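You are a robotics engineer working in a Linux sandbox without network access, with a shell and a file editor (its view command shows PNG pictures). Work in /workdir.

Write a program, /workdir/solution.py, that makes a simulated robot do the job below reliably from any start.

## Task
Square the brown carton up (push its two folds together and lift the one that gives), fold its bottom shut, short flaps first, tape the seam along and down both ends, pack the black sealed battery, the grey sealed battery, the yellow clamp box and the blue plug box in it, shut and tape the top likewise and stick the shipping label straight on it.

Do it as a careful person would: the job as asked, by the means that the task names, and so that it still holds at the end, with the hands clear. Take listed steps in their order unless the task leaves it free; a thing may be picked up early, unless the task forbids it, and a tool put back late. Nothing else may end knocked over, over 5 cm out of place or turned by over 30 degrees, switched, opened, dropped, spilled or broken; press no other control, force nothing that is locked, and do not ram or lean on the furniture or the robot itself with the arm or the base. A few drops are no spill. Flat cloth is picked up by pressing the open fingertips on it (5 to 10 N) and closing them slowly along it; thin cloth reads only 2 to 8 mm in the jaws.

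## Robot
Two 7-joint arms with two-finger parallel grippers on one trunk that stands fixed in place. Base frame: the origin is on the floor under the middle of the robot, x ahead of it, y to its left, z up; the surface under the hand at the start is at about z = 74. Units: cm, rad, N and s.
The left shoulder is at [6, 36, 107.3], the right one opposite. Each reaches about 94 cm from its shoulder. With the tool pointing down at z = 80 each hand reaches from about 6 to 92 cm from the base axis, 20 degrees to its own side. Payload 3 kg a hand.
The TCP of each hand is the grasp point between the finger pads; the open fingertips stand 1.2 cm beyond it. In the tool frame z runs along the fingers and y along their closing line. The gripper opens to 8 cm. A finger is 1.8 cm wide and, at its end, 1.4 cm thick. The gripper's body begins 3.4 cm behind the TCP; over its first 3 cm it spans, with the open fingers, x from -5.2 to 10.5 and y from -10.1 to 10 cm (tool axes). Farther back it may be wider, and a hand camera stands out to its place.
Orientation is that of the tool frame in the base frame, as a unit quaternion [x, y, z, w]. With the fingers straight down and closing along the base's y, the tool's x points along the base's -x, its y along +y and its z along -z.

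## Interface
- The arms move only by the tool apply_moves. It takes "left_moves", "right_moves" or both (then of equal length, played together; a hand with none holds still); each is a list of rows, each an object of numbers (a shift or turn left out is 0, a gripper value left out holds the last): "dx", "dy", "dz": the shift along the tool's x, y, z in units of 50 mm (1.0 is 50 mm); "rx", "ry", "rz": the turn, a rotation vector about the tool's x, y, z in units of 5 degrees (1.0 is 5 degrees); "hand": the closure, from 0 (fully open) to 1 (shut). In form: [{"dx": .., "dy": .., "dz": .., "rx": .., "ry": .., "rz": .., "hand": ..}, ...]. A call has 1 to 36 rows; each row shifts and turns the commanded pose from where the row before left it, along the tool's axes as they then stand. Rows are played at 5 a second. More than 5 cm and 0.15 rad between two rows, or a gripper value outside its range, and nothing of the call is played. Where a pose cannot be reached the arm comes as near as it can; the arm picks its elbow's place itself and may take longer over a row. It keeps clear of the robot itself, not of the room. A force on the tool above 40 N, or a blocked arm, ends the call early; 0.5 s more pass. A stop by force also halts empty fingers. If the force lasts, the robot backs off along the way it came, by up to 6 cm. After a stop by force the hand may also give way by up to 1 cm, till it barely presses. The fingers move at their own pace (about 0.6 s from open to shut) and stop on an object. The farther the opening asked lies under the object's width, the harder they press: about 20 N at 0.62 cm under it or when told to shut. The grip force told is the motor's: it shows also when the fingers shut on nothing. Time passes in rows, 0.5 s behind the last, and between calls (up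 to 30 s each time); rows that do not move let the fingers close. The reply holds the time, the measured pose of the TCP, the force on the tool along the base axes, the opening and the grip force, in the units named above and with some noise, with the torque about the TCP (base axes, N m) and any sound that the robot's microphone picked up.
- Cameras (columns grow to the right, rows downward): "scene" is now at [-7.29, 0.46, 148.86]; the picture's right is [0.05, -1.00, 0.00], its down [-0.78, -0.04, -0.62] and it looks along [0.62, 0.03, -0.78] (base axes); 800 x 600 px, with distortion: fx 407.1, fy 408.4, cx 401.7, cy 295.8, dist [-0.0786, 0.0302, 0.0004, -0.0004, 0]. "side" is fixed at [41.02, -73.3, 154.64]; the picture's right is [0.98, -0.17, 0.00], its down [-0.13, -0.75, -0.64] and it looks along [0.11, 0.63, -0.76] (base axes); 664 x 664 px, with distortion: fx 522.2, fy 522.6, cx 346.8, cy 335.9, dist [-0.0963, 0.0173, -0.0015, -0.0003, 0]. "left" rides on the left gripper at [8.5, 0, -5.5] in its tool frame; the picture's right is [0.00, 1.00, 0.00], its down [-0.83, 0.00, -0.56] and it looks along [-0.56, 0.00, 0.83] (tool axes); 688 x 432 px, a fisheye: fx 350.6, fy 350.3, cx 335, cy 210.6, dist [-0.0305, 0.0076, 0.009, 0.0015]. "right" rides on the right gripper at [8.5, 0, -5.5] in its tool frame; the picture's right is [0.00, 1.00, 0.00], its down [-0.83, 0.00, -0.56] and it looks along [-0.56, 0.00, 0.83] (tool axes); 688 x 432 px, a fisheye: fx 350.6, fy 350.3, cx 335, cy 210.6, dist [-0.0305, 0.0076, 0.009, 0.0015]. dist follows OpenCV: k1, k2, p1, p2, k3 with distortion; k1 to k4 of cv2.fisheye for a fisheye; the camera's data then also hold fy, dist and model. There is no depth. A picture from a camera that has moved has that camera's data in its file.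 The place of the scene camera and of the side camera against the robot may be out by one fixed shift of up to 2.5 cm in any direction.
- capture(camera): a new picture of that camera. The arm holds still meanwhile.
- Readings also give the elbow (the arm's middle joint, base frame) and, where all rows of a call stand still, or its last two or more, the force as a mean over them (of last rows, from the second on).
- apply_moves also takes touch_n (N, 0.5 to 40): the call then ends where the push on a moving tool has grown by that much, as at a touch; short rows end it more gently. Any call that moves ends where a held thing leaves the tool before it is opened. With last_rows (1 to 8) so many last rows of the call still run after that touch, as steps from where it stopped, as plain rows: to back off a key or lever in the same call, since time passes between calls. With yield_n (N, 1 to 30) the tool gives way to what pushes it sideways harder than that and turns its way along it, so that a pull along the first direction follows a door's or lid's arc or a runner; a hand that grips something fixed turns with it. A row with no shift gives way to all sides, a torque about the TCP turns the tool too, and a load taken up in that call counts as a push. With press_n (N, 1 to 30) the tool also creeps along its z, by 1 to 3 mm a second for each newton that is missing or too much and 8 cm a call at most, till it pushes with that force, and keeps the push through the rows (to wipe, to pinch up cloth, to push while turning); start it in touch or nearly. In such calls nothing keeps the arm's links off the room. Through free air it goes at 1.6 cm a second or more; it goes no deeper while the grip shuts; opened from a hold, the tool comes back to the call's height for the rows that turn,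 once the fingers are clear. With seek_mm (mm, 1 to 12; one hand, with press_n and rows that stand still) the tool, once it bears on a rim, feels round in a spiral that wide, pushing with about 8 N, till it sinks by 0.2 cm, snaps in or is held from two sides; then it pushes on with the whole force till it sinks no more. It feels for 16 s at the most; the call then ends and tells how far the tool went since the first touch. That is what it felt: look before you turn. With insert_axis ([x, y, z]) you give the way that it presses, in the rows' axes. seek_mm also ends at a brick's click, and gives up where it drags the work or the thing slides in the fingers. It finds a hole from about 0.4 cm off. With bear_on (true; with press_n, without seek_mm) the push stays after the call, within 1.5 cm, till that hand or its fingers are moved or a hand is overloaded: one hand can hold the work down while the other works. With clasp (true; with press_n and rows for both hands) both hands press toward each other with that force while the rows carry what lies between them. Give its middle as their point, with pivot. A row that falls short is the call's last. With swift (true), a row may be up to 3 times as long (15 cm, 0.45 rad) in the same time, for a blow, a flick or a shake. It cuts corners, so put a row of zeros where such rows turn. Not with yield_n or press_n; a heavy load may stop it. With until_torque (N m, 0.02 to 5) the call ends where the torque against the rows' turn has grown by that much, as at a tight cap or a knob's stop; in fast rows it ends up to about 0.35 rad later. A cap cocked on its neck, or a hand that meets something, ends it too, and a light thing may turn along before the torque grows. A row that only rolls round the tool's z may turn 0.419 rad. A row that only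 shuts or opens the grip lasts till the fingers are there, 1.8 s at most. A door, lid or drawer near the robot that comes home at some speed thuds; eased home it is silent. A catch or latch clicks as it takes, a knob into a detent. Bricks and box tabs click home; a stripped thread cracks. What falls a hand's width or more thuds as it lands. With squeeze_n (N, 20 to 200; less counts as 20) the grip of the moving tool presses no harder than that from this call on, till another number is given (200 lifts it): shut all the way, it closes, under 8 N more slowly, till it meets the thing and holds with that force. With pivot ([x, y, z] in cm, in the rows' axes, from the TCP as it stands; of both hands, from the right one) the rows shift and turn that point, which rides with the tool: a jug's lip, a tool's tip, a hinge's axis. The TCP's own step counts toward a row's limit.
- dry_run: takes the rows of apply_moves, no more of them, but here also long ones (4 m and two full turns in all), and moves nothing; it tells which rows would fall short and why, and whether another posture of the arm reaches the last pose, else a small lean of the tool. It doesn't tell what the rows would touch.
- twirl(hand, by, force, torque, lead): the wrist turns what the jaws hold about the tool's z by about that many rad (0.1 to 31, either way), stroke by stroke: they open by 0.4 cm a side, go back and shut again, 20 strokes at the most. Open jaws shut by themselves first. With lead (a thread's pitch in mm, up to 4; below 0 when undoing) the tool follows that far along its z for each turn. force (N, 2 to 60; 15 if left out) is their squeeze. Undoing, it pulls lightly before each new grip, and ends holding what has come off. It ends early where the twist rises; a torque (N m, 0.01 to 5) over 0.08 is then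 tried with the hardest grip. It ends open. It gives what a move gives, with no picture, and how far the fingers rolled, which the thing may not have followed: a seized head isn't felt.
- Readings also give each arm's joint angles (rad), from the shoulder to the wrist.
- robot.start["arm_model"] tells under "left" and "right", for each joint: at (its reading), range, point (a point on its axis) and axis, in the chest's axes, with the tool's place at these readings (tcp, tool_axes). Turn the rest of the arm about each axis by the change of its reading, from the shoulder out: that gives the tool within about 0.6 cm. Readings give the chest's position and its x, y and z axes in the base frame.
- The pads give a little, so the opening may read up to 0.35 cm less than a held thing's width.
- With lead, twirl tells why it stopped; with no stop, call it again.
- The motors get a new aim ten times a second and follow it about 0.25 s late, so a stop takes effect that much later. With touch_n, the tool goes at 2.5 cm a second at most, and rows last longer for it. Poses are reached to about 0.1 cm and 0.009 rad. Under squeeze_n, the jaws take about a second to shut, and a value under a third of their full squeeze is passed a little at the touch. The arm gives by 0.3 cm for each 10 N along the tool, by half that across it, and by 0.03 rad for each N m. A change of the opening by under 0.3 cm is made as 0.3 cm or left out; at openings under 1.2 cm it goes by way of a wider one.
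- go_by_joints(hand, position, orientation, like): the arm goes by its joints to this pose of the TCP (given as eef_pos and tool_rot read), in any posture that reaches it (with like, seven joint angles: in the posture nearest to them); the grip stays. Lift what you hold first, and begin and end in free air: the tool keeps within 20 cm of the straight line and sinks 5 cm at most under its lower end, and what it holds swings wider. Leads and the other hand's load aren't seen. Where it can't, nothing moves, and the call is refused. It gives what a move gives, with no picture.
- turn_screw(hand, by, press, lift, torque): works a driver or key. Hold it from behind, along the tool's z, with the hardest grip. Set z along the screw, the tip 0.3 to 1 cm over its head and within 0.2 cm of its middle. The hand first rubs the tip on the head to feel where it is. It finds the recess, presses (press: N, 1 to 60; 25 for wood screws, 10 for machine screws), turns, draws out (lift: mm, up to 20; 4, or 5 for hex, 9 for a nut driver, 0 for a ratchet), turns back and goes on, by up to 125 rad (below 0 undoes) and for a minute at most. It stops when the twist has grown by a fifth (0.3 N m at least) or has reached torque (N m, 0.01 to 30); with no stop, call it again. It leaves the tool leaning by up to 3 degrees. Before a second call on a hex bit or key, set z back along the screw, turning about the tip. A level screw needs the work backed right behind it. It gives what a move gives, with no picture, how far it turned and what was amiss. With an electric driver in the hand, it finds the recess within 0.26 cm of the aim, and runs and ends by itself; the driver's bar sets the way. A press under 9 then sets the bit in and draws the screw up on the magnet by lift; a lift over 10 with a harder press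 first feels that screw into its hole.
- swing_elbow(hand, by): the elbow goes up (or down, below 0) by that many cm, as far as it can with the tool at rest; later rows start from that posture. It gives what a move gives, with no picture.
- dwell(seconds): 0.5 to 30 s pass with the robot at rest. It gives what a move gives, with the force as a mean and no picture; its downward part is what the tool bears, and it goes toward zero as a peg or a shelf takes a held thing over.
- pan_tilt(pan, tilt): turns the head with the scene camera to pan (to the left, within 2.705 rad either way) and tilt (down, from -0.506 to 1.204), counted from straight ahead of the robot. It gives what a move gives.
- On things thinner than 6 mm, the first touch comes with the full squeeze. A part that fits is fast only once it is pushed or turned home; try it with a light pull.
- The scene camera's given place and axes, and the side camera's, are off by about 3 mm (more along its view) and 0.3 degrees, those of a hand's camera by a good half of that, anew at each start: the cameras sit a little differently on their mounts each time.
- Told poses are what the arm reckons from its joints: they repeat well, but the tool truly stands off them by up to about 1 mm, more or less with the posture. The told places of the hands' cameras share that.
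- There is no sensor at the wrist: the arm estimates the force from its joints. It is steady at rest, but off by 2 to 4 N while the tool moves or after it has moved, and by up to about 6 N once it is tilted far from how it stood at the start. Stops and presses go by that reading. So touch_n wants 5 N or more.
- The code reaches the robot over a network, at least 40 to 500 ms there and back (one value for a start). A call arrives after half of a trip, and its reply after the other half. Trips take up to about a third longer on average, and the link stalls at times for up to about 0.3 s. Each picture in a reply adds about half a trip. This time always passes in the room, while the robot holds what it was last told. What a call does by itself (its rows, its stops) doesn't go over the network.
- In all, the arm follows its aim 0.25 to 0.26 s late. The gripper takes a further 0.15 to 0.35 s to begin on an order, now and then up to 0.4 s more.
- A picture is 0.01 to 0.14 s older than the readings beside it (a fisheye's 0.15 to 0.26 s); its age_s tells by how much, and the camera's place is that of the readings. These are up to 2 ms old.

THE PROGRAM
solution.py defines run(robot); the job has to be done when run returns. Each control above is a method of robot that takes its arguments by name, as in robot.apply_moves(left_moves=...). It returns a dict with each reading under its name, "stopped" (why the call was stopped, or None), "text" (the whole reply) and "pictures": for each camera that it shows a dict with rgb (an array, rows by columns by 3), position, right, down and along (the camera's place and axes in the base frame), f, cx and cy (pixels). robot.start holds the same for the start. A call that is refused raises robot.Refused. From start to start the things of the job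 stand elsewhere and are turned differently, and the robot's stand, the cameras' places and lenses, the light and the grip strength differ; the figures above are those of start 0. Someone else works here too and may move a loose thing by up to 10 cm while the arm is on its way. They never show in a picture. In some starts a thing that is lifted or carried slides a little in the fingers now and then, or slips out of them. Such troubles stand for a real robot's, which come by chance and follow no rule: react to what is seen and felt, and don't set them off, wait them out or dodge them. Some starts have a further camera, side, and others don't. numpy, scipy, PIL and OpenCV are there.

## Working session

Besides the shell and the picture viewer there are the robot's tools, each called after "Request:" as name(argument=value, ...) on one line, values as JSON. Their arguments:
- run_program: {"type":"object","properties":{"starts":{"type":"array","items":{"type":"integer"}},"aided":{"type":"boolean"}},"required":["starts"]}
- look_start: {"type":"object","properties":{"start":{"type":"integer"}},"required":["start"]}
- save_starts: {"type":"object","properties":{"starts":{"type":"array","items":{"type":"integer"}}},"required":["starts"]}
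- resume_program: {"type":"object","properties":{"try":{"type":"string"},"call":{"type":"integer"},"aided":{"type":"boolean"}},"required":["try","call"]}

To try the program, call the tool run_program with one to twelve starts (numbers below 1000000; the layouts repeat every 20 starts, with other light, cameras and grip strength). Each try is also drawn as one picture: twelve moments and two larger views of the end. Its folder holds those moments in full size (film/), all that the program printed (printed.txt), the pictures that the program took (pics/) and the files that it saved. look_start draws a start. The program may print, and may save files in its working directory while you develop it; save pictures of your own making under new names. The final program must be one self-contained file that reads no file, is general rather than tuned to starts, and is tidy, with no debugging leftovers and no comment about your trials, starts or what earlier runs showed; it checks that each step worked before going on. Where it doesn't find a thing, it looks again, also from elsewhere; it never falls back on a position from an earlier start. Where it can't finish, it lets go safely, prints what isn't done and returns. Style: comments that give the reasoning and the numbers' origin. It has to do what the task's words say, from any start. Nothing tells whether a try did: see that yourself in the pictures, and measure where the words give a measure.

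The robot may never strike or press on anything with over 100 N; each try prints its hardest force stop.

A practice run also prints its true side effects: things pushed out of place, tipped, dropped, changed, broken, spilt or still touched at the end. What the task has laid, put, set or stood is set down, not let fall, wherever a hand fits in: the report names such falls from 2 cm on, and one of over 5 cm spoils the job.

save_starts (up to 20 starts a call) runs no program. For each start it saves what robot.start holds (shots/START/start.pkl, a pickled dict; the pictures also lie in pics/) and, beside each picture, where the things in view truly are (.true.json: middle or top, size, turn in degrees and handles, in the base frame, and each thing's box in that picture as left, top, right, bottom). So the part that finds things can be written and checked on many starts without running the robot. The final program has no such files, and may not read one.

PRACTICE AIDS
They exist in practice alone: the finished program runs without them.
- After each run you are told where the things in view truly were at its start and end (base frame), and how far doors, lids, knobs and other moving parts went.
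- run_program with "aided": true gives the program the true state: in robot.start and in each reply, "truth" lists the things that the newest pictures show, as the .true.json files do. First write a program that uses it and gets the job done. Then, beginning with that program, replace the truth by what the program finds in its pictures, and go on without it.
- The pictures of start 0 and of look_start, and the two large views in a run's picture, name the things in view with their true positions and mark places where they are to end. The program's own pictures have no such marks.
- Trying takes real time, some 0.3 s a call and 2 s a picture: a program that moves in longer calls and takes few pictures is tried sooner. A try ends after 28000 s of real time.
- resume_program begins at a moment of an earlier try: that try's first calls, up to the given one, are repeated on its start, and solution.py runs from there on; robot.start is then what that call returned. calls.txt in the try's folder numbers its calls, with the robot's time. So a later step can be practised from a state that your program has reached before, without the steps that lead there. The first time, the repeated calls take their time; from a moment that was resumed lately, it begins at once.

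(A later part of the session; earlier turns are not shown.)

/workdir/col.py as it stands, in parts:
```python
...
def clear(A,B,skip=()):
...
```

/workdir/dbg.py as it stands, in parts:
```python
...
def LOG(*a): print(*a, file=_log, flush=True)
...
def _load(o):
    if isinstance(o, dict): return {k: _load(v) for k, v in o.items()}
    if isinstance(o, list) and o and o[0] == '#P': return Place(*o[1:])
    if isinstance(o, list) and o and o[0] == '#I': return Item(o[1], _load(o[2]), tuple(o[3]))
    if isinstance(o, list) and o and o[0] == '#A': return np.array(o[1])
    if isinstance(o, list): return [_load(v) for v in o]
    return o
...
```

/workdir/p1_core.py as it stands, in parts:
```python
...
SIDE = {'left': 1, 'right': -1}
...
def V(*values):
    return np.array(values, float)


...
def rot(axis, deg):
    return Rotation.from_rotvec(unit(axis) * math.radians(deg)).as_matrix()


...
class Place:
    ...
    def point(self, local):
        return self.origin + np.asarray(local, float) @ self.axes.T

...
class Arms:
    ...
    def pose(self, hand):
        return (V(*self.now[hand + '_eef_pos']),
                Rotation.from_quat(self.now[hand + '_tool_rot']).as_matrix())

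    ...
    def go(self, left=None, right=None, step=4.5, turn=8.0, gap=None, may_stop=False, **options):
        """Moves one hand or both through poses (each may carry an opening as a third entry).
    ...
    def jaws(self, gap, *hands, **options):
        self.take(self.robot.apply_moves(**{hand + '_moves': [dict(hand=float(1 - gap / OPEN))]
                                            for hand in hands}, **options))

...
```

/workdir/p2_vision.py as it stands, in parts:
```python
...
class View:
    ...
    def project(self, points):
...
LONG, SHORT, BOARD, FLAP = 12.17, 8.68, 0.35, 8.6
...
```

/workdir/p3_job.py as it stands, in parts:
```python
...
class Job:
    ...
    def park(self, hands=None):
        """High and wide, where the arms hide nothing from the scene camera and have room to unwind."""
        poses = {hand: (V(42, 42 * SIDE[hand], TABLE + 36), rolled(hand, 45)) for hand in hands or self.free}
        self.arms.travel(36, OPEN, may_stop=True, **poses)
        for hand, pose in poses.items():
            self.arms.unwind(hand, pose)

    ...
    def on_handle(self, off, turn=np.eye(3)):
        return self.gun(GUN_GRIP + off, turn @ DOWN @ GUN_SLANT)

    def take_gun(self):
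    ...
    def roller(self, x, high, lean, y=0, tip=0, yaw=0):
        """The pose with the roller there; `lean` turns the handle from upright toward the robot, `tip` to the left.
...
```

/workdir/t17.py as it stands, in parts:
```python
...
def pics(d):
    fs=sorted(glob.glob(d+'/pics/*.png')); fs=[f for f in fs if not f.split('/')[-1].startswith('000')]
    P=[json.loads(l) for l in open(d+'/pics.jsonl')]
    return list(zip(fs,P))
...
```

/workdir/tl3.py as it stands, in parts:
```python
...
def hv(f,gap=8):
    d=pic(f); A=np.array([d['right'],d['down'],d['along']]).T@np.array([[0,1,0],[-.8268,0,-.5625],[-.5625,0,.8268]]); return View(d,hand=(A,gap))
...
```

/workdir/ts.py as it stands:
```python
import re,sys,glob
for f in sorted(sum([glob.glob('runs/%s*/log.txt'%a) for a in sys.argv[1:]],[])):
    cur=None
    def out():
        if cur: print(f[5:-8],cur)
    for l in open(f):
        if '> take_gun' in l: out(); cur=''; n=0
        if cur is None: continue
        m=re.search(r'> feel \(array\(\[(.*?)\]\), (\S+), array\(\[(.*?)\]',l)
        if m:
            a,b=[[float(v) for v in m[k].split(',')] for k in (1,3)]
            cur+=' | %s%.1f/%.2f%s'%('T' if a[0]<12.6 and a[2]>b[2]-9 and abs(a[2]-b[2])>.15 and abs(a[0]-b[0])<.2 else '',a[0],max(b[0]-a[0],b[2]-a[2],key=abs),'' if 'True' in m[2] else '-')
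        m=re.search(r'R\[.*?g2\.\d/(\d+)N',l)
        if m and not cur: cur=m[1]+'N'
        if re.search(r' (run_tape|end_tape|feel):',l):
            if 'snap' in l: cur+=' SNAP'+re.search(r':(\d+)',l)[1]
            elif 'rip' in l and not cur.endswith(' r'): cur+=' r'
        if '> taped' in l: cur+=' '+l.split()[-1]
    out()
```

```bash
cd /workdir && sed -n 1,120p p1_core.py; sed -n 166,420p p1_core.py
```

```text
"""Erects a flat carton, packs it, tapes it shut and labels it, with two arms.

Lengths are in cm, forces in N and angles in degrees unless said otherwise. A pose is a pair
(position, rotation matrix) of a hand's TCP in the base frame. The sizes of the carton, the
goods, the tape gun and the label are those of the things themselves; where they stand is taken
from pictures alone.
"""
import contextlib
import itertools
import math
import re

import cv2
import numpy as np
from scipy import fft, ndimage
from scipy.spatial.transform import Rotation

X, Y, Z = np.eye(3)
HANDS = ('left', 'right')
SIDE = {'left': 1, 'right': -1}
TABLE = 74.0                        # height of the table's top
OPEN = 8.0                          # widest opening of the jaws


class Trouble(Exception):
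    """A step did not come out as it should."""


# ------------------------------------------------------------------------------ geometry

def V(*values):
    return np.array(values, float)


def sin(deg):
    return math.sin(math.radians(deg))


def cos(deg):
    return math.cos(math.radians(deg))


def unit(v):
    return np.asarray(v, float) / np.linalg.norm(v)


def wrap(deg, period=360.0):
    return (deg + period / 2) % period - period / 2


def heading(deg):
    return V(cos(deg), sin(deg), 0)


def bearing(v):
    return math.degrees(math.atan2(v[1], v[0]))


def rot(axis, deg):
    return Rotation.from_rotvec(unit(axis) * math.radians(deg)).as_matrix()


def angle_between(a, b):
    return math.degrees(Rotation.from_matrix(a.T @ b).magnitude())


def frame(z, x):
    """The axes whose z is `z` and whose x lies as near to `x` as it can."""
    z = unit(z)
    x = unit(x - z * (x @ z))
    return np.column_stack([x, np.cross(z, x), z])


def slant(toward, deg):
    """The direction that leaves the straight way down by `deg` toward a level direction."""
    return toward * sin(deg) - Z * cos(deg)


DOWN = frame(-Z, -X)
# The middle of the fingertips' end and its two corners, in the tool's axes.
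TIP, TIP_FORE, TIP_AFT = V(0, 0, 1.2), V(0.9, 0, 1.2), V(-0.9, 0, 1.2)


def put(point, axes, part):
    """The pose that brings `part` of the hand to `point`."""
    return point - axes @ part, axes


def shifted(pose, by):
    return pose[0] + by, pose[1]


def backed(pose, by):
    return shifted(pose, -by * pose[1][:, 2])


def rolled(hand, deg):
    """Fingers down, and the camera turned outward from the robot's side by `deg`.

    The last joint allows about -90 to 190.
    """
    return frame(-Z, heading(180 - SIDE[hand] * deg))


def swing_and_roll(hand, axes):
    """Splits an orientation into its slant (a rotation vector) and its outward roll."""
    about = np.cross(-Z, axes[:, 2])
    swing = about / (np.linalg.norm(about) + 1e-9) * math.acos(np.clip(-axes[2, 2], -1, 1))
    x = Rotation.from_rotvec(-swing).apply(axes[:, 0].copy())
    return swing, 60 + wrap(SIDE[hand] * (180 - bearing(x)) - 60)


def way_over(hand, start, goal, height):
    """Up to that height over the table, across and down; the wrist rolls the way it can."""
    up, over = (V(p[0], p[1], max(p[2], TABLE + height)) for p in (start[0], goal[0]))
    (swing, roll), (swing_to, roll_to) = (swing_and_roll(hand, pose[1]) for pose in (start, goal))
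    halfway = Rotation.from_rotvec((swing + swing_to) / 2).as_matrix() @ rolled(hand, (roll + roll_to) / 2)
    return [(up, start[1]), ((up + over) / 2, halfway), (over, goal[1]), goal]


    def torque(self, hand):
        return V(*self.now[hand + '_wrist_torque'])

    def gap(self, hand):
        return self.now[hand + '_finger_gap']

    def take(self, reply):
        self.now.update(reply)
        self.heard += ' ' + str(reply.get('heard') or '')
        return reply

    def listen(self):
        """What the microphone has picked up since this was last asked."""
        heard, self.heard = self.heard, ''
        return heard

    def settle(self, *hands):
        """After a stop or a press the robot goes on from where the hand is, not from its aim.

        A turn of under 1.5 degrees is only the wrist's give, and the robot's own aim has none.
        """
        for hand in hands:
            (position, axes), aimed = self.pose(hand), self.aim[hand][1]
            self.aim[hand] = position, aimed if angle_between(axes, aimed) < 1.5 else axes

    @staticmethod
    def rows(start, path):
        (p, axes), rows = start, []
        for q, turned, gap in path:
            shift = axes.T @ (q - p) / 5.0
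            turn = np.degrees(Rotation.from_matrix(axes.T @ turned).as_rotvec()) / 5.0
            row = dict(zip(('dx', 'dy', 'dz', 'rx', 'ry', 'rz'), map(float, [*shift, *turn])))
            if gap is not None:
                row['hand'] = float(np.clip(1 - gap / OPEN, 0, 1))
            rows.append(row)
            p, axes = q, turned
        return rows

    def paths(self, ways, step, turn, gap):
        """Cuts the ways into rows of at most `step` cm and `turn` degrees, the hands in time."""
        last = {hand: self.aim[hand] for hand in ways}
        paths = {hand: [] for hand in ways}
        for k in range(max(map(len, ways.values()))):
            goals = {hand: way[min(k, len(way) - 1)] for hand, way in ways.items()}
            count = max(max(1, math.ceil(np.linalg.norm(goal[0] - last[hand][0]) / step),
                            math.ceil(angle_between(goal[1], last[hand][1]) / turn))
                        for hand, goal in goals.items())
            for hand, goal in goals.items():
                p, axes = last[hand]
                about = Rotation.from_matrix(axes.T @ goal[1]).as_rotvec()
                for part in np.arange(1, count + 1) / count:
                    paths[hand].append((p + (goal[0] - p) * part,
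                                        axes @ Rotation.from_rotvec(about * part).as_matrix(),
                                        goal[2] if len(goal) > 2 else gap))
                last[hand] = goal[:2]
        return paths

    def go(self, left=None, right=None, step=4.5, turn=8.0, gap=None, may_stop=False, **options):
        """Moves one hand or both through poses (each may carry an opening as a third entry).

        Returns whether it stopped early, if that is allowed or asked for with touch_n.
        """
        ways = {hand: way if isinstance(way, list) else [way]
                for hand, way in zip(HANDS, (left, right)) if way is not None}
        paths, feeling = self.paths(ways, step, turn, gap), 'touch_n' in options
        done, jolts = 0, 0 if may_stop or feeling or step > 2 else 2
        while done < max(map(len, paths.values())):
            parts = {hand: path[done:done + 36] for hand, path in paths.items()}
            moves = {hand + '_moves': self.rows(self.aim[hand], part) for hand, part in parts.items()}
            reply = self.take(self.robot.apply_moves(**moves, **options))
            stopped = reply.get('stopped') or ''
            short = ''.join(str(value) for key, value in reply.items() if 'out of reach' in key)
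            # A call that feels its way also ends at a row that falls short.
            row = re.search(r'row (\d+)', stopped or short * feeling)
            played = int(row[1]) if row else 36
            self.aim.update({hand: part[:played][-1][:2] for hand, part in parts.items()})
            on_track = all(map(self.near_aim, ways))
            if stopped or short or 'press_n' in options:
                self.settle(*ways)
            if 'limit' in stopped and on_track and jolts:
                # A force that didn't last long enough to make the robot back off was only a jolt.
                done, jolts = done + played - 1, jolts - 1
            elif stopped or short and not on_track:
                if may_stop or stopped and feeling:
                    return True
                raise Trouble(stopped or 'a pose is out of reach')
            else:
                done += played
        return False

    def near_aim(self, hand):
        """The robot keeps a wide margin round itself; a fingertip's width less serves as well."""
        (position, axes), aim = self.pose(hand), self.aim[hand]
        return np.linalg.norm(position - aim[0]) < 1.4 and angle_between(axes, aim[1]) < 5

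    def one(self, hand, way, **options):
        return self.go(**{hand: way}, **options)

    def travel(self, height, gap=None, may_stop=False, **goals):
        self.go(**{hand: way_over(hand, self.aim[hand], goal, height) for hand, goal in goals.items()},
                gap=gap, may_stop=may_stop)
        self.settle(*goals)

    def unwind(self, hand, pose):
        """Takes the pose with the elbow up: long moves leave the joints wound toward their stops."""
        like = V(0, -0.6, 0, 2.55, 0, 1.2, -0.8)
        if np.abs(V(*self.now[hand + '_joint angles']) - like).max() > 0.6:
            self.take(self.robot.go_by_joints(hand=hand, position=pose[0].tolist(), like=like.tolist(),
                                              orientation=Rotation.from_matrix(pose[1]).as_quat().tolist()))
            self.aim[hand] = pose
            self.settle(hand)

    def reaches(self, hand, way):
        rows = self.rows(self.aim[hand], [(*pose, None) for pose in way])
        return not any('fall short' in key for key in self.robot.dry_run(**{hand + '_moves': rows}))

    def jaws(self, gap, *hands, **options):
        self.take(self.robot.apply_moves(**{hand + '_moves': [dict(hand=float(1 - gap / OPEN))]
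                                            for hand in hands}, **options))

    def bear(self, hand, newtons, rows=5):
        """Presses along the fingers and keeps the push while the other hand works."""
        self.one(hand, [self.aim[hand]] * rows, press_n=newtons, bear_on=True)

    def wait(self, seconds):
        self.take(self.robot.dwell(seconds=seconds))
```

```bash
cd /workdir && for s in 141 143 153 155; do echo == $s; grep "take_gun:\|start_tape:96[78]\|return_gun:9\|see_gun:858" runs/120_start$s/log.txt | grep "J\[" | sed 's/ [fklr][bt]=[-0-9]*//g; s/[BG]h*\[[^]]*\][-0-9/t]*//g; s/F\[[^]]*\]//g; s/  */ /g' | cut -c1-110; done; grep -n "J" dbg.py | head; cat kin.py | head -50
```

```text
== 141
 338.7 see_gun:858 R[34.4,-40.1,96.6] g8.0 J[-0.1,-0.5,0.0,2.9,-0.1,1.0,-0.6] 
 343.3 take_gun:882 R[36.5,-39.1,81.0] g5.5 J[-1.5,-0.5,1.8,2.9,1.7,0.6,-1.9] 
 427.4 return_gun:903 R[36.1,-12.6,92.5] g2.2/27N J[-1.9,0.4,2.5,2.9,0.5,0.3,0.5] 
 430.5 return_gun:905 R[38.1,-38.0,86.7] g2.2/28N w=88 J[-2.5,0.3,2.2,3.0,-0.5,0.3,-0.8] 
 433.8 return_gun:906 R[38.1,-38.0,77.5] g2.2/28N w=88 J[-0.6,0.3,0.6,3.0,0.4,-0.2,-1.1] 
 435.3 return_gun:907 R[38.0,-38.0,77.0] g2.2/28N w=88 J[-0.7,0.3,0.6,3.0,0.4,-0.2,-1.1] !! row 3 (right hand)
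 436.7 return_gun:908 L[49.1,25.6,101.7] g8.0 R[38.0,-38.0,77.0] g3.6 w=88 J[0.3,-0.2,-0.3,2.5,0.8,1.0,-2.0][-
 439.1 return_gun:910 R[37.4,-38.5,88.9] g3.6 J[-0.9,-0.6,1.1,3.0,1.2,0.7,-1.5] 
 441.9 see_gun:858 R[34.8,-40.0,96.7] g8.0 J[-1.0,-0.9,1.0,2.8,0.6,1.2,-1.2] 
 788.9 see_gun:858 R[34.8,-40.4,96.6] g8.0 J[-0.1,-0.5,0.0,2.8,-0.1,1.0,-0.6] 
 792.2 take_gun:882 R[36.5,-39.1,81.0] g5.5 J[-0.5,0.1,0.6,2.9,1.4,0.0,-1.8] 
 811.6 start_tape:968 R[41.6,-33.4,88.3] g2.2/28N J[-0.9,0.4,1.0,2.3,2.9,-0.6,-3.5] right hand orow 3 (row 3: 
 818.9 return_gun:903 R[40.4,-28.5,89.6] g2.2/27N w=88 J[-1.0,0.4,1.2,2.4,2.9,-0.6,-3.1] right hand orow 3 (ro
 838.6 see_gun:858 R[42.2,-31.9,96.6] g8.0 w=88 J[0.0,-0.3,0.1,2.6,-0.1,1.0,-0.5] 
 841.5 take_gun:882 R[44.0,-30.8,80.9] g5.5 w=88 J[0.1,0.2,0.1,2.8,0.9,0.1,-1.3] 
 925.4 return_gun:903 R[36.6,-14.0,92.7] g2.2/28N w=88 J[0.0,-0.3,0.6,2.8,1.1,0.6,0.0] 
 928.5 return_gun:905 R[38.0,-38.1,86.8] g2.2/28N w=88 J[-0.2,-0.2,0.2,3.0,0.5,0.3,-1.4] 
 932.5 return_gun:906 R[38.1,-38.2,77.7] g2.2/27N w=88 J[-0.2,0.3,0.4,2.7,1.6,-0.0,-2.1] 
 934.1 return_gun:907 R[38.1,-38.2,77.0] g2.2/28N w=88 J[-0.1,0.3,0.3,2.7,1.9,-0.0,-2.4] !! row 3 (right hand)
 936.2 return_gun:908 L[48.9,24.7,93.5] g8.0 R[38.0,-38.1,77.0] g3.6 w=88 J[0.7,-0.1,-0.6,2.6,0.9,0.8,-2.2][-0
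 938.1 return_gun:910 R[37.3,-38.6,89.0] g3.6 J[-0.4,-0.4,0.5,3.0,0.7,0.4,-1.2] 
 940.2 see_gun:858 R[34.9,-40.1,96.8] g8.0 J[-0.6,-0.6,0.6,2.8,0.2,1.1,-0.9] 
== 143
 346.0 see_gun:858 R[34.4,-46.9,96.7] g8.0 J[-0.2,-0.5,-0.1,2.8,-0.3,1.0,-0.7] 
 349.3 take_gun:882 R[36.4,-45.9,80.9] g5.5 J[0.6,0.1,-0.7,2.9,1.3,0.2,-2.0] 
 436.4 return_gun:903 R[37.3,-13.7,92.5] g2.2/23N J[0.3,-0.3,0.3,2.8,1.0,0.5,0.1] 
 439.6 return_gun:905 R[38.0,-44.7,86.8] g2.2/23N w=88 J[-0.0,-0.2,-0.3,3.0,0.2,0.3,-1.5] 
 443.3 return_gun:906 R[38.1,-44.7,77.5] g2.2/24N w=88 J[0.1,0.3,-0.1,2.7,1.5,0.1,-2.2] 
 444.9 return_gun:907 R[38.0,-44.7,77.0] g2.2/24N w=88 J[0.1,0.3,-0.1,2.7,1.6,0.1,-2.3] !! row 3 (right hand):
 447.0 return_gun:908 L[49.5,24.9,101.7] g8.0 R[38.1,-44.7,77.0] g3.6 w=88 J[0.3,-0.2,-0.2,2.5,0.8,1.0,-2.0][0
 448.9 return_gun:910 R[37.2,-45.3,89.0] g3.6 J[-0.2,-0.3,-0.1,3.0,0.3,0.4,-1.2] 
 451.6 see_gun:858 R[34.7,-46.9,96.8] g8.0 J[-0.4,-0.5,0.2,2.8,-0.1,1.0,-0.8] 
 801.1 see_gun:858 R[34.5,-47.4,96.6] g8.0 J[-0.2,-0.5,-0.1,2.8,-0.3,1.0,-0.7] 
 804.4 take_gun:882 R[36.5,-46.3,81.0] g5.5 J[0.7,0.1,-0.8,2.9,1.3,0.2,-2.0] 
 889.3 return_gun:903 R[37.4,-13.7,92.7] g2.2/23N w=88 J[0.3,-0.3,0.3,2.8,1.0,0.5,0.1] 
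 893.0 return_gun:905 R[38.0,-45.2,86.9] g2.2/24N w=88 J[-0.0,-0.2,-0.3,3.0,0.2,0.3,-1.5] 
 895.9 return_gun:906 R[38.1,-45.1,77.8] g2.2/24N w=88 J[0.1,0.2,-0.2,2.8,1.4,0.1,-2.1] 
 897.3 return_gun:907 R[38.0,-45.2,77.0] g2.2/23N w=88 J[0.1,0.3,-0.2,2.7,1.6,0.2,-2.3] 
 898.6 return_gun:908 L[50.1,24.7,93.7] g8.0 R[38.0,-45.1,76.9] g3.6 w=88 J[0.7,-0.0,-0.6,2.5,0.9,0.8,-2.2][0.
 900.5 return_gun:910 R[37.0,-45.8,88.9] g3.6 J[-0.2,-0.3,-0.1,3.0,0.3,0.3,-1.2] 
 902.7 see_gun:858 R[34.5,-47.5,96.6] g8.0 J[-0.4,-0.5,0.1,2.8,-0.1,1.0,-0.9] 
== 153
 321.1 see_gun:858 R[34.7,-46.3,96.7] g8.0 J[-0.2,-0.5,-0.1,2.8,-0.2,1.0,-0.7] 
 324.1 take_gun:882 R[36.7,-45.0,80.9] g5.5 J[0.5,0.1,-0.6,2.9,1.3,0.2,-2.0] 
 402.7 return_gun:903 R[37.2,-13.2,92.7] g2.2/30N J[0.3,-0.3,0.3,2.8,1.0,0.5,0.1] 
 405.7 return_gun:905 R[38.2,-43.9,86.8] g2.2/31N w=88 J[-0.1,-0.2,-0.2,3.0,0.3,0.3,-1.5] 
 408.5 return_gun:906 R[38.2,-43.8,77.6] g2.2/31N w=88 J[0.1,0.3,-0.1,2.8,1.4,0.1,-2.1] 
 410.0 return_gun:907 R[38.2,-43.8,76.9] g2.2/30N w=88 J[0.0,0.3,-0.1,2.7,1.6,0.1,-2.3] !! row 3 (right hand):
 411.0 return_gun:908 L[49.8,25.1,101.5] g8.0 R[38.2,-43.8,76.9] g3.6 w=88 J[0.3,-0.2,-0.2,2.5,0.8,1.0,-2.0][0
 412.8 return_gun:910 R[37.3,-44.5,88.9] g3.6 J[-0.2,-0.3,-0.1,3.0,0.3,0.3,-1.2] 
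 415.5 see_gun:858 R[34.8,-46.2,96.7] g8.0 J[-0.4,-0.5,0.2,2.8,-0.1,1.0,-0.8] 
 747.3 see_gun:858 R[34.8,-46.2,96.6] g8.0 J[0.1,-0.5,-0.4,2.8,-0.4,1.1,-0.6] 
 750.5 take_gun:882 R[36.6,-45.2,80.9] g5.5 J[1.6,-0.2,-2.0,3.0,0.1,-0.0,-1.1] 
 824.8 return_gun:903 R[37.4,-13.8,92.7] g2.2/30N w=88 J[1.0,-0.3,-0.4,2.9,0.6,0.4,0.4] 
 827.8 return_gun:905 R[38.0,-44.0,86.9] g2.2/31N w=88 J[0.5,-0.3,-0.9,3.0,-0.3,0.3,-1.1] 
 830.9 return_gun:906 R[38.0,-44.0,77.6] g2.2/30N w=88 J[2.3,-0.3,-2.5,2.9,0.5,-0.1,-1.3] 
 832.2 return_gun:907 R[38.1,-44.0,76.9] g2.2/30N w=88 J[2.2,-0.4,-2.5,2.9,0.4,-0.2,-1.3] 
 833.4 return_gun:908 L[50.0,24.6,93.4] g8.0 R[38.1,-44.0,76.9] g3.6 w=88 J[0.8,-0.0,-0.8,2.5,0.9,0.8,-2.2][2.
 835.8 return_gun:910 R[37.1,-44.7,88.8] g3.6 J[-0.1,-0.3,-0.2,3.0,0.2,0.3,-1.1] 
 837.8 see_gun:858 R[34.5,-46.4,96.5] g8.0 J[-0.3,-0.5,0.1,2.8,-0.1,1.0,-0.8] 
== 155
 320.4 see_gun:858 R[40.0,-51.6,96.7] g8.0 J[-0.2,-0.3,-0.2,2.6,-0.3,1.0,-0.8] 
 323.0 take_gun:882 R[41.6,-50.7,80.8] g5.5 J[-0.0,0.2,-0.2,2.7,1.0,0.2,-1.8] 
 397.2 return_gun:903 R[38.2,-14.5,92.6] g2.2/33N J[-0.0,-0.3,0.6,2.8,1.0,0.6,0.0] 
 400.6 return_gun:905 R[43.3,-50.0,86.7] g2.2/34N w=89 J[-0.4,-0.0,0.0,2.8,0.4,0.4,-1.6] 
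 403.4 return_gun:906 R[43.3,-50.0,77.7] g2.2/33N w=89 J[-0.5,0.3,0.2,2.7,0.8,0.1,-1.6] 
 404.6 return_gun:907 R[43.3,-50.0,77.0] g2.2/34N w=89 J[-0.6,0.4,0.3,2.7,0.9,0.0,-1.7] 
 406.2 return_gun:908 L[50.2,24.5,101.9] g8.0 R[43.3,-49.9,77.0] g3.6 w=89 J[0.2,-0.2,-0.2,2.5,0.8,1.0,-2.0][-
 408.1 return_gun:910 R[42.2,-50.6,88.8] g3.6 J[-0.5,-0.1,0.1,2.8,0.4,0.4,-1.3] 
 410.6 see_gun:858 R[39.6,-52.0,96.5] g8.0 J[-0.6,-0.3,0.3,2.6,-0.1,1.0,-0.9] 
 750.5 see_gun:858 R[39.5,-52.5,96.6] g8.0 J[-0.2,-0.3,-0.2,2.6,-0.3,1.0,-0.8] 
 753.4 take_gun:882 R[41.3,-51.5,80.9] g5.5 J[-0.0,0.2,-0.2,2.7,1.0,0.2,-1.8] 
 827.0 return_gun:903 R[37.3,-14.2,92.8] g2.2/33N w=89 J[-0.1,-0.3,0.7,2.8,1.1,0.7,0.0] 
 830.0 return_gun:905 R[42.9,-50.8,86.9] g2.2/34N w=89 J[-0.5,-0.0,0.1,2.8,0.3,0.4,-1.6] 
 832.8 return_gun:906 R[42.8,-50.7,77.7] g2.2/33N w=89 J[-0.5,0.3,0.2,2.7,0.7,0.1,-1.5] 
 834.0 return_gun:907 R[42.8,-50.7,77.0] g2.2/34N w=89 J[-0.7,0.4,0.4,2.7,0.8,0.0,-1.6] 
 835.2 return_gun:908 L[49.9,24.6,93.5] g8.0 R[42.9,-50.7,77.0] g3.6 w=89 J[1.0,-0.0,-0.9,2.5,0.9,0.8,-2.2][-0
 837.0 return_gun:910 R[41.8,-51.3,88.9] g3.6 J[-0.6,-0.1,0.2,2.8,0.4,0.4,-1.3] 
 839.0 see_gun:858 R[39.2,-52.8,96.7] g8.0 J[-0.7,-0.3,0.4,2.6,-0.1,1.0,-0.9] 
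8:JOINTS = True
9:_J0 = solid.__code__.co_firstlineno - 6
23:    return '%s:%d' % (f.f_code.co_name[:10], f.f_lineno - _J0)
46:        *(['J' + ''.join(q(L[h + '_joint angles']) for h in HANDS if h in _moved[0])] if JOINTS and {_sys._getframe(k).f_code.co_name for k in (1, 2, 3)} & {'travel', 'unwind', 'run_tape', 'end_tape', 'return_gun'} or short else []), reply.get('heard') or '', ('!! ' + reply['stopped'][11:130].replace('the force on the tool changed by as much as was asked', 'TOUCH').split('; the comm')[0]) if reply.get('stopped') else '', *short)
50:    if isinstance(o, Job): return {k: _dump(v) for k, v in vars(o).items() if k not in ('robot', 'arms', 'put_back')}
71:_wrap(Job, 'see_flat', lambda r, j: (j.flat, _tr('brown carton')))
72:_wrap(Job, 'count_in', lambda r, j: (round(j.filled), list(j.items)))
73:_wrap(Job, 'gun_in_hand', lambda r, j: np.round(r, 1))
74:_wrap(Job, 'taped', lambda r, j: r)
75:_lg = Job.let_go
import pickle, numpy as np, math
from base import *
from scipy.optimize import least_squares
S0=pickle.load(open('/workdir/shots/0/start.pkl','rb'))
CH=np.array(S0['chest position'])
def rod(a,t):
    K=np.array([[0,-a[2],a[1]],[a[2],0,-a[0]],[-a[1],a[0],0]]); return np.eye(3)+math.sin(t)*K+(1-math.cos(t))*K@K
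class Arm:
    def __init__(s,h):
        m=S0['arm_model'][h]; s.at=np.array(m['at']); s.rng=np.array(m['range']); s.pt=np.array(m['point'])+CH
        s.ax=np.array([unit(a) for a in m['axis']]); s.tcp=np.array(m['tcp'])+CH; s.T=Rot.from_matrix(np.array(m['tool_axes']).T).as_matrix()
    def fk(s,q):
        R=np.eye(3); t=np.zeros(3); P=[]; A=[]
        for i in range(7):
            P.append(R@s.pt[i]+t); A.append(R@s.ax[i])
            Q=rod(s.ax[i],q[i]-s.at[i]); t=t+R@(s.pt[i]-Q@s.pt[i]); R=R@Q
        return R@s.tcp+t, R@s.T, np.array(P), np.array(A)
    def margin(s,q): return np.minimum(q-s.rng[:,0], s.rng[:,1]-q)
    def step(s,q,p,R,n=8):
        for _ in range(n):
            a,B,P,A=s.fk(q); e=np.r_[(p-a)/30, Rot.from_matrix(R@B.T).as_rotvec()]
            J=np.vstack([np.cross(A,a-P).T/30, A.T]); Ji=J.T@np.linalg.inv(J@J.T+1e-4*np.eye(6))
            lo=np.maximum(0,0.6-(q-s.rng[:,0])); hi=np.maximum(0,0.6-(s.rng[:,1]-q))
            g=(lo-hi)*0.3+0.004*(s.at-q)
            dq=Ji@e+(np.eye(7)-Ji@J)@g; dq*=min(1,0.3/np.abs(dq).max())
            q=np.clip(q+dq,s.rng[:,0],s.rng[:,1])
        a,B,P,A=s.fk(q)
        return q, np.linalg.norm(p-a), math.degrees(Rot.from_matrix(R@B.T).magnitude())
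    def follow(s,way,q=None,verbose=True):
        q=s.at.copy() if q is None else q; p,R=s.fk(q)[:2]; out=[]
        for a,B in way:
            w=Rot.from_matrix(R.T@B).as_rotvec(); n=max(1,math.ceil(np.linalg.norm(a-p)/3),math.ceil(np.linalg.norm(w)/.12)); we=wr=0; mm=9
            for k in range(1,n+1):
                q,e,r=s.step(q,p+(a-p)*k/n,R@Rot.from_rotvec(w*k/n).as_matrix()); we=max(we,e); wr=max(wr,r); mm=min(mm,s.margin(q).min())
            p,R=a,B; P=s.fk(q)[2]; out.append((we,wr,mm))
            if verbose: print(np.round(a,0),'err %.1f %.0f'%(we,wr),'q',np.round(q,2),'m%d %.2f'%(s.margin(q).argmin()+1,mm),'elb',np.round(P[3]),'wr',np.round(P[4]))
        s.q=q; return np.array(out)
LA,RA=Arm('left'),Arm('right')
def tilt(d, t): return d*math.sin(math.radians(t)) - Z*math.cos(math.radians(t))
```

```bash
cd /workdir && cat > x6.py <<'EOF'
def JJ(tag,arms): LOG('JJ',tag,np.round(arms.now['right_joint angles'],2),np.round(arms.now['right_elbow']),np.round(arms.pose('right')[0]))
def experiment(j,arms):
    j.home=None
    def H(high,swing,pitch=2,tip=0): return j.on_handle(V(0,0,high), rot(Z,swing)@rot(Y,pitch)@rot(X,tip))
    variants={'old':lambda:[H(.7,0),H(.7,22),H(5,22),H(10,22)],
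              'tip':lambda:[H(.7,0),H(.7,22),H(4,22,2,18),H(10,22,8,25)],
              'tip2':lambda:[H(.7,0),H(1.5,22,2,10),H(10,22,2,25)]}
    for name in ('old','tip','tip2','old','tip'):
        j.park(); j.take_gun(); JJ(name+' grip',arms)
        way=variants[name]()
        for p in way: arms.go(right=p,step=1.6,turn=6,may_stop=True); JJ(name,arms)
        st=arms.go(right=j.roller(15,12,40,-32,55),step=3,may_stop=True); JJ(name+' out %s'%st,arms)
        arms.go(right=way[::-1],step=1.6,turn=6,may_stop=True); JJ(name+' back',arms)
        arms.go(right=j.on_handle(0*X),step=.3,touch_n=10); arms.jaws(3.6,'right'); j.put_back.clear()
        arms.go(right=[j.on_handle(V(-1.2,0,h)) for h in (0,12)],step=2.5,may_stop=True)
EOF
./mk x=x6.py 120_start141 8
```

```text
try 120_start141 call 328
```

Request:
resume_program(try="120_start141", call=328, aided=true)

```text
start 141: the program ran to its end; ended at 967 s after 88 calls; force stops 5, the hardest at 69 N; side effects: none; picture: runs/121_start141/film.png
truly, at the start (base frame, cm): brown carton middle [43.1, 8.4, 74.2], turned -83.0 degrees; black sealed battery middle [45.0, 26.8, 76.9], turned -179.0 degrees; brown carton inside top [38.7, 7.8, 82.8], turned -83.0 degrees; grey sealed battery middle [37.6, 39.5, 76.9], turned 81.0 degrees; yellow clamp box middle [63.9, 15.5, 76.0], turned 167.0 degrees; blue plug box middle [64.9, 40.4, 76.2], turned 139.0 degrees; shipping label middle [63.0, -34.0, 81.5], turned -91.0 degrees; brown carton back wall middle [45.1, -8.5, 75.2], turned to 178.0 degrees (shut 90.0, open 0.0); brown carton back top flap middle [54.5, -7.4, 75.2], turned to 0.0 degrees (shut 90.0, open 0.0); brown carton right wall middle [45.6, -12.0, 74.5], turned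 to 2.0 degrees (shut 90.0, open 0.0); brown carton right top flap middle [54.5, -10.9, 74.5], turned to -0.0 degrees (shut 90.0, open 0.0); brown carton back bottom flap middle [35.8, -9.6, 75.2], turned to 0.0 degrees (shut 90.0, open 0.0); brown carton front top flap middle [52.4, 9.5, 74.2], turned to 0.0 degrees (shut 90.0, open 0.0); brown carton right bottom flap middle [36.6, -13.1, 74.5], turned to -0.0 degrees (shut 90.0, open 0.0); brown carton left wall middle [42.7, 11.8, 74.9], turned to 2.0 degrees (shut 90.0, open 0.0); brown carton left top flap middle [51.6, 12.9, 74.9], turned to 0.0 degrees (shut 90.0, open 0.0)
truly, at the end (base frame, cm): brown carton middle [52.0, 23.6, 87.6], turned -168.0 degrees; black sealed battery middle [61.1, 49.0, 76.9], turned 180.0 degrees; brown carton inside top [53.8, 15.1, 92.1], turned -168.0 degrees; grey sealed battery middle [69.1, 42.8, 76.9], turned 90.0 degrees; yellow clamp box middle [51.3, 49.1, 76.0], turned -180.0 degrees; blue plug box middle [70.0, 33.0, 76.2], turned 90.0 degrees; shipping label middle [63.0, -34.0, 81.5], turned -91.0 degrees; red tape gun middle [40.8, -35.3, 76.9], turned 31.0 degrees; brown carton front bottom flap middle [52.4, 21.8, 96.6], turned to 24.7 degrees (shut 90.0, open 0.0); label feeder middle [65.6, -34.0, 77.7], turned -91.0 degrees; brown carton right bottom flap middle [46.3, 13.7, 92.5], turned to 88.3 degrees (shut 90.0, open 0.0); brown carton left bottom flap middle [61.9, 16.6, 93.1], turned to 79.6 degrees (shut 90.0, open 0.0); brown carton right wall middle [42.2, 12.7, 87.6], turned to 92.1 degrees (shut 90.0, open 0.0); brown carton front top flap middle [52.0, 23.6, 78.3], turned to -0.6 degrees (shut 90.0, open 0.0); brown carton left wall middle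 [66.0, 17.6, 87.6], turned to 92.1 degrees (shut 90.0, open 0.0); brown carton back bottom flap middle [56.7, 4.3, 96.2], turned to -35.0 degrees (shut 90.0, open 0.0)
truly, parts that move: brown carton back wall turns from 90 (shut) to 0 (open) degrees: 178 at the start, 45 to 178 on the way, 87.9 at the end; brown carton back top flap turns from 90 (shut) to 0 (open) degrees: 0 at the start, -10 to 1.8 on the way, -0.7 at the end; brown carton right wall turns from 90 (shut) to 0 (open) degrees: 2 at the start, 2 to 135 on the way, 92.1 at the end; brown carton right top flap turns from 90 (shut) to 0 (open) degrees: -0 at the start, -1.3 to -0 on the way, -1.1 at the end; brown carton back bottom flap turns from 90 (shut) to 0 (open) degrees: 0 at the start, -63.5 to 0.4 on the way, -35 at the end; brown carton front top flap turns from 90 (shut) to 0 (open) degrees: 0 at the start, -6 to 2.3 on the way, -0.6 at the end; brown carton right bottom flap turns from 90 (shut) to 0 (open) degrees: -0 at the start, -0 to 115 on the way, 88.3 at the end; brown carton left wall turns from 90 (shut) to 0 (open) degrees: 2 at the start, 2 to 135 on the way, 92.1 at the end
```

```bash
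cd /workdir && grep "^JJ\|TROUB" runs/121*/log.txt | cut -c1-150
```

```text
JJ old grip [-0.23  0.35  0.38  2.65  1.9  -0.05 -2.36] [ 24. -37. 134.] [ 39. -37.  77.]
JJ old [-0.36  0.32  0.52  2.75  1.5  -0.1  -1.96] [ 23. -38. 135.] [ 39. -38.  77.]
JJ old [-0.3   0.26  0.42  2.82  1.15 -0.   -2.01] [ 22. -37. 136.] [ 39. -38.  77.]
JJ old [-0.18  0.02  0.24  2.93  0.75  0.14 -1.64] [ 15. -36. 139.] [ 39. -38.  82.]
JJ old [-0.23 -0.22  0.24  2.97  0.51  0.34 -1.45] [  8. -34. 140.] [ 39. -38.  87.]
JJ old out False [-0.07  0.17  0.46  2.3   0.74  0.51  0.62] [ 19. -33. 137.] [ 57. -12.  95.]
JJ old back [-0.33  0.3   0.49  2.76  1.5  -0.08 -1.95] [ 23. -38. 135.] [ 39. -38.  78.]
JJ tip grip [-0.22  0.35  0.37  2.65  1.86 -0.05 -2.32] [ 24. -37. 134.] [ 40. -37.  77.]
JJ tip [-0.33  0.31  0.48  2.74  1.51 -0.09 -1.96] [ 23. -38. 135.] [ 39. -38.  77.]
JJ tip [-0.3   0.27  0.42  2.8   1.19 -0.01 -2.05] [ 22. -38. 136.] [ 39. -38.  77.]
JJ tip [-0.15  0.1   0.05  2.77  0.53  0.53 -1.52] [ 17. -37. 138.] [ 39. -38.  81.]
JJ tip [-0.16 -0.04  0.01  2.7   0.3   0.88 -1.28] [ 13. -37. 139.] [ 39. -38.  87.]
JJ tip out False [0.15 0.16 0.24 2.3  0.81 0.52 0.57] [ 18. -32. 137.] [ 57. -13.  95.]
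JJ tip back [-0.31  0.3   0.47  2.76  1.45 -0.08 -1.9 ] [ 23. -37. 135.] [ 39. -38.  78.]
JJ tip2 grip [-0.17  0.33  0.32  2.66  1.85 -0.03 -2.28] [ 24. -36. 135.] [ 40. -38.  77.]
JJ tip2 [-0.25  0.3   0.41  2.73  1.57 -0.07 -2.  ] [ 23. -37. 135.] [ 39. -38.  78.]
JJ tip2 [-0.14  0.18  0.12  2.81  0.73  0.28 -1.66] [ 20. -37. 137.] [ 39. -38.  78.]
JJ tip2 [-0.19 -0.06  0.01  2.72  0.42  0.86 -1.41] [ 12. -37. 139.] [ 39. -38.  87.]
JJ tip2 out False [0.14 0.15 0.25 2.3  0.79 0.52 0.59] [ 18. -32. 137.] [ 57. -13.  95.]
JJ tip2 back [-0.32  0.3   0.48  2.74  1.52 -0.09 -1.96] [ 23. -38. 135.] [ 39. -38.  78.]
JJ old grip [-0.12  0.33  0.26  2.66  1.85 -0.01 -2.27] [ 24. -36. 135.] [ 40. -38.  77.]
JJ old [-0.26  0.3   0.41  2.74  1.51 -0.06 -1.93] [ 23. -37. 135.] [ 39. -38.  77.]
JJ old [-0.24  0.26  0.34  2.8   1.19  0.01 -2.04] [ 22. -37. 136.] [ 39. -38.  77.]
JJ old [-0.11  0.04  0.16  2.92  0.75  0.14 -1.62] [ 15. -36. 139.] [ 39. -38.  82.]
JJ old [-0.18 -0.2   0.16  2.97  0.48  0.32 -1.41] [  8. -35. 140.] [ 39. -38.  87.]
JJ old out False [-0.01  0.16  0.4   2.31  0.76  0.51  0.61] [ 19. -33. 137.] [ 57. -13.  95.]
JJ old back [-0.22  0.29  0.37  2.74  1.57 -0.04 -2.  ] [ 23. -37. 135.] [ 39. -38.  78.]
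JJ tip grip [-0.14  0.33  0.29  2.65  1.84 -0.02 -2.26] [ 24. -36. 135.] [ 40. -38.  77.]
JJ tip [-0.27  0.3   0.42  2.75  1.47 -0.07 -1.89] [ 23. -37. 135.] [ 39. -38.  78.]
JJ tip [-0.27  0.26  0.37  2.8   1.18  0.01 -2.02] [ 22. -37. 136.] [ 39. -38.  77.]
JJ tip [-0.16  0.1   0.04  2.76  0.55  0.54 -1.52] [ 17. -38. 138.] [ 39. -38.  81.]
JJ tip [-0.17 -0.04  0.    2.69  0.31  0.88 -1.27] [ 13. -37. 139.] [ 39. -38.  87.]
JJ tip out False [0.15 0.15 0.23 2.3  0.8  0.53 0.59] [ 18. -32. 137.] [ 57. -13.  95.]
JJ tip back [-0.27  0.29  0.42  2.75  1.48 -0.05 -1.9 ] [ 23. -37. 135.] [ 39. -38.  78.]
```

```bash
cd /workdir && grep "end_tape\|feel:" runs/120_start145/log.txt | tail -16 | sed 's/ [fklr][bt]=[-0-9]*//g; s/B\[[^]]*\]\/[-0-9]*//; s/J\[[^]]*\]//g; s/  */ /g' | cut -c1-220; echo; grep "end_tape" runs/120_start145/log.txt | head -8 | sed 's/ [fklr][bt]=[-0-9]*//g; s/B\[[^]]*\]\/[-0-9]*//; s/J\[[^]]*\]//g; s/  */ /g' | cut -c1-220; grep -l "snap" runs/0[89]*/log.txt | wc -l; python3 ts.py 098 | head -8
```

```text
 845.2 feel:955 R[69.0,6.4,94.7] F[-1,0,-1] g2.2/42N Gh[0.0,-0.0,0.0]/-18/t90 w=88 
 846.2 feel:955 R[68.7,6.4,94.7] F[-0,1,-2] g2.2/42N Gh[-0.1,-0.0,0.0]/-17/t90 w=88 
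 847.2 feel:955 R[68.4,6.5,94.7] F[1,-0,-4] g2.2/42N Gh[-0.0,-0.1,-0.0]/-17/t90 w=88 
 848.2 feel:955 R[68.2,6.5,94.7] F[2,-1,-4] g2.2/41N Gh[-0.0,-0.1,0.1]/-13/t90 w=88 
 849.2 feel:955 R[67.8,6.4,94.7] F[6,1,-3] g2.2/42N Gh[-0.0,-0.0,-0.0]/-8/t90 w=88 rip 
 856.1 feel:955 R[64.5,6.7,103.3] F[0,0,-3] g2.2/42N Gh[-0.0,-0.1,-0.0]/-4/t90 w=88 
 857.1 feel:955 R[64.5,6.7,103.1] F[0,-0,-2] g2.2/42N Gh[0.0,-0.0,0.1]/-4/t90 w=88 
 858.1 feel:955 R[64.6,6.7,102.9] F[1,-1,2] g2.2/42N Gh[-0.1,-0.0,0.0]/-4/t90 w=88 rip 
 859.1 feel:955 R[64.5,6.7,102.9] F[-1,-0,10] g2.2/41N Gh[-0.1,-0.1,0.1]/-3/t90 w=88 
 883.9 end_tape:1029 R[23.7,6.1,93.7] F[-0,1,-3] g2.2/41N w=88 
 885.1 feel:955 R[24.2,6.2,93.7] F[-1,0,-3] g2.2/42N Gh[-0.1,-0.1,0.0]/2/t90 w=88 
 886.3 feel:955 R[24.5,6.2,93.7] F[-5,-1,-1] g2.2/42N Gh[-0.0,-0.1,0.0]/2/t90 w=88 rip 
 889.3 end_tape:1038 R[24.5,6.1,88.5] F[-6,0,-3] g2.2/42N w=88 rip, snap, rip 
 892.1 end_tape:1042 R[29.4,6.8,93.1] F[-3,1,-4] g2.2/42N rip, rip, snap 
 894.3 end_tape:1046 R[27.2,3.9,95.0] F[-1,1,-2] g2.2/41N 
 896.5 end_tape:1048 R[31.4,-8.7,95.4] F[1,2,-2] g2.2/42N 

 412.1 end_tape:1029 R[23.1,6.6,102.0] F[1,-1,-4] g2.2/42N w=88 
 419.6 end_tape:1038 R[24.3,6.7,96.9] F[-7,-1,-2] g2.2/42N w=88 rip 
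 422.4 end_tape:1042 R[29.3,7.3,101.5] F[-6,-0,-4] g2.2/42N 
 423.7 end_tape:1042 R[29.8,7.3,102.0] F[-3,-2,-4] g2.2/41N snap 
 425.9 end_tape:1046 R[27.0,4.3,103.3] F[1,1,-1] g2.2/42N 
 428.3 end_tape:1048 R[30.9,-8.2,95.4] F[-0,2,-1] g2.2/41N w=88 
 883.9 end_tape:1029 R[23.7,6.1,93.7] F[-0,1,-3] g2.2/41N w=88 
 889.3 end_tape:1038 R[24.5,6.1,88.5] F[-6,0,-3] g2.2/42N w=88 rip, snap, rip 
15
098_start112 30N | 13.6/0.31 | 12.8/0.81 r | T12.1/0.25 r | -12.5/-0.45 r SNAP999 True
098_start112 30N | 13.5/0.30 r | 12.3/0.84 SNAP949 r | T11.9/0.26 r | -13.2/-0.34 SNAP988 SNAP999 True
098_start114 28N | 13.7/0.16 | 12.8/0.63 r | T12.0/0.31 r | -12.1/-0.42- r SNAP999 True
098_start114 28N | 13.6/0.23 r | 12.6/0.76 SNAP949 r | T11.9/0.29 r | -12.6/-0.41 SNAP988 r SNAP999 True
098_start116 21N | 13.4/0.29 | 11.3/0.84 | 10.7/0.59- | 10.2/0.69-
098_start116 20N | 13.2/0.45 | 11.3/0.95 r | T11.7/0.28 r SNAP966 r | -12.4/-0.21- r SNAP999 False False
098_start116 21N | 13.3/0.27 | 11.1/0.63- | 10.6/0.51- | 10.1/0.61- False
098_start116 21N | 13.3/0.18 | 11.2/0.69 | 10.6/0.54- | 10.1/0.59- False
```

```bash
cd /workdir && cat > t26.py <<'EOF'
exec(open('tl3.py').read().split("for pre in")[0])
out=[]
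for pre in sys.argv[1:]:
  for d in sorted(glob.glob('runs/'+pre+'*')):
    P=[json.loads(l) for l in open(d+'/pics.jsonl')]; F=sorted(glob.glob(d+'/pics/*.png'),key=lambda f:int(os.path.basename(f).split('_')[0]))[-len(P):]
    row=[]
    for f,p in zip(F,P):
        if not p['at'].startswith('taped'): continue
        st=_load(p['state']); box=st['box']; top=st['crease']+1.5*BOARD; end=SIDE[p['cam'][0]]; v=hv(f)
        ys=np.arange(-5,5,.04); ss=np.arange(-3,11,.04)
        pts=np.array([[(end*(LONG+BOARD/2+min(s,0)),y,top-max(s,0)) for y in ys] for s in ss])
        uv=v.project(box.point(pts)).astype(np.float32)
        row.append(cv2.convertScaleAbs(cv2.remap(cv2.imread(f),uv[...,0],uv[...,1],cv2.INTER_CUBIC),alpha=1.8))
    out.append(np.hstack(row[-4:]))
cv2.imwrite('v/a.png',np.vstack(out))
EOF
python3 t26.py 120_start145 120_start143
```

```text
(no output)
```

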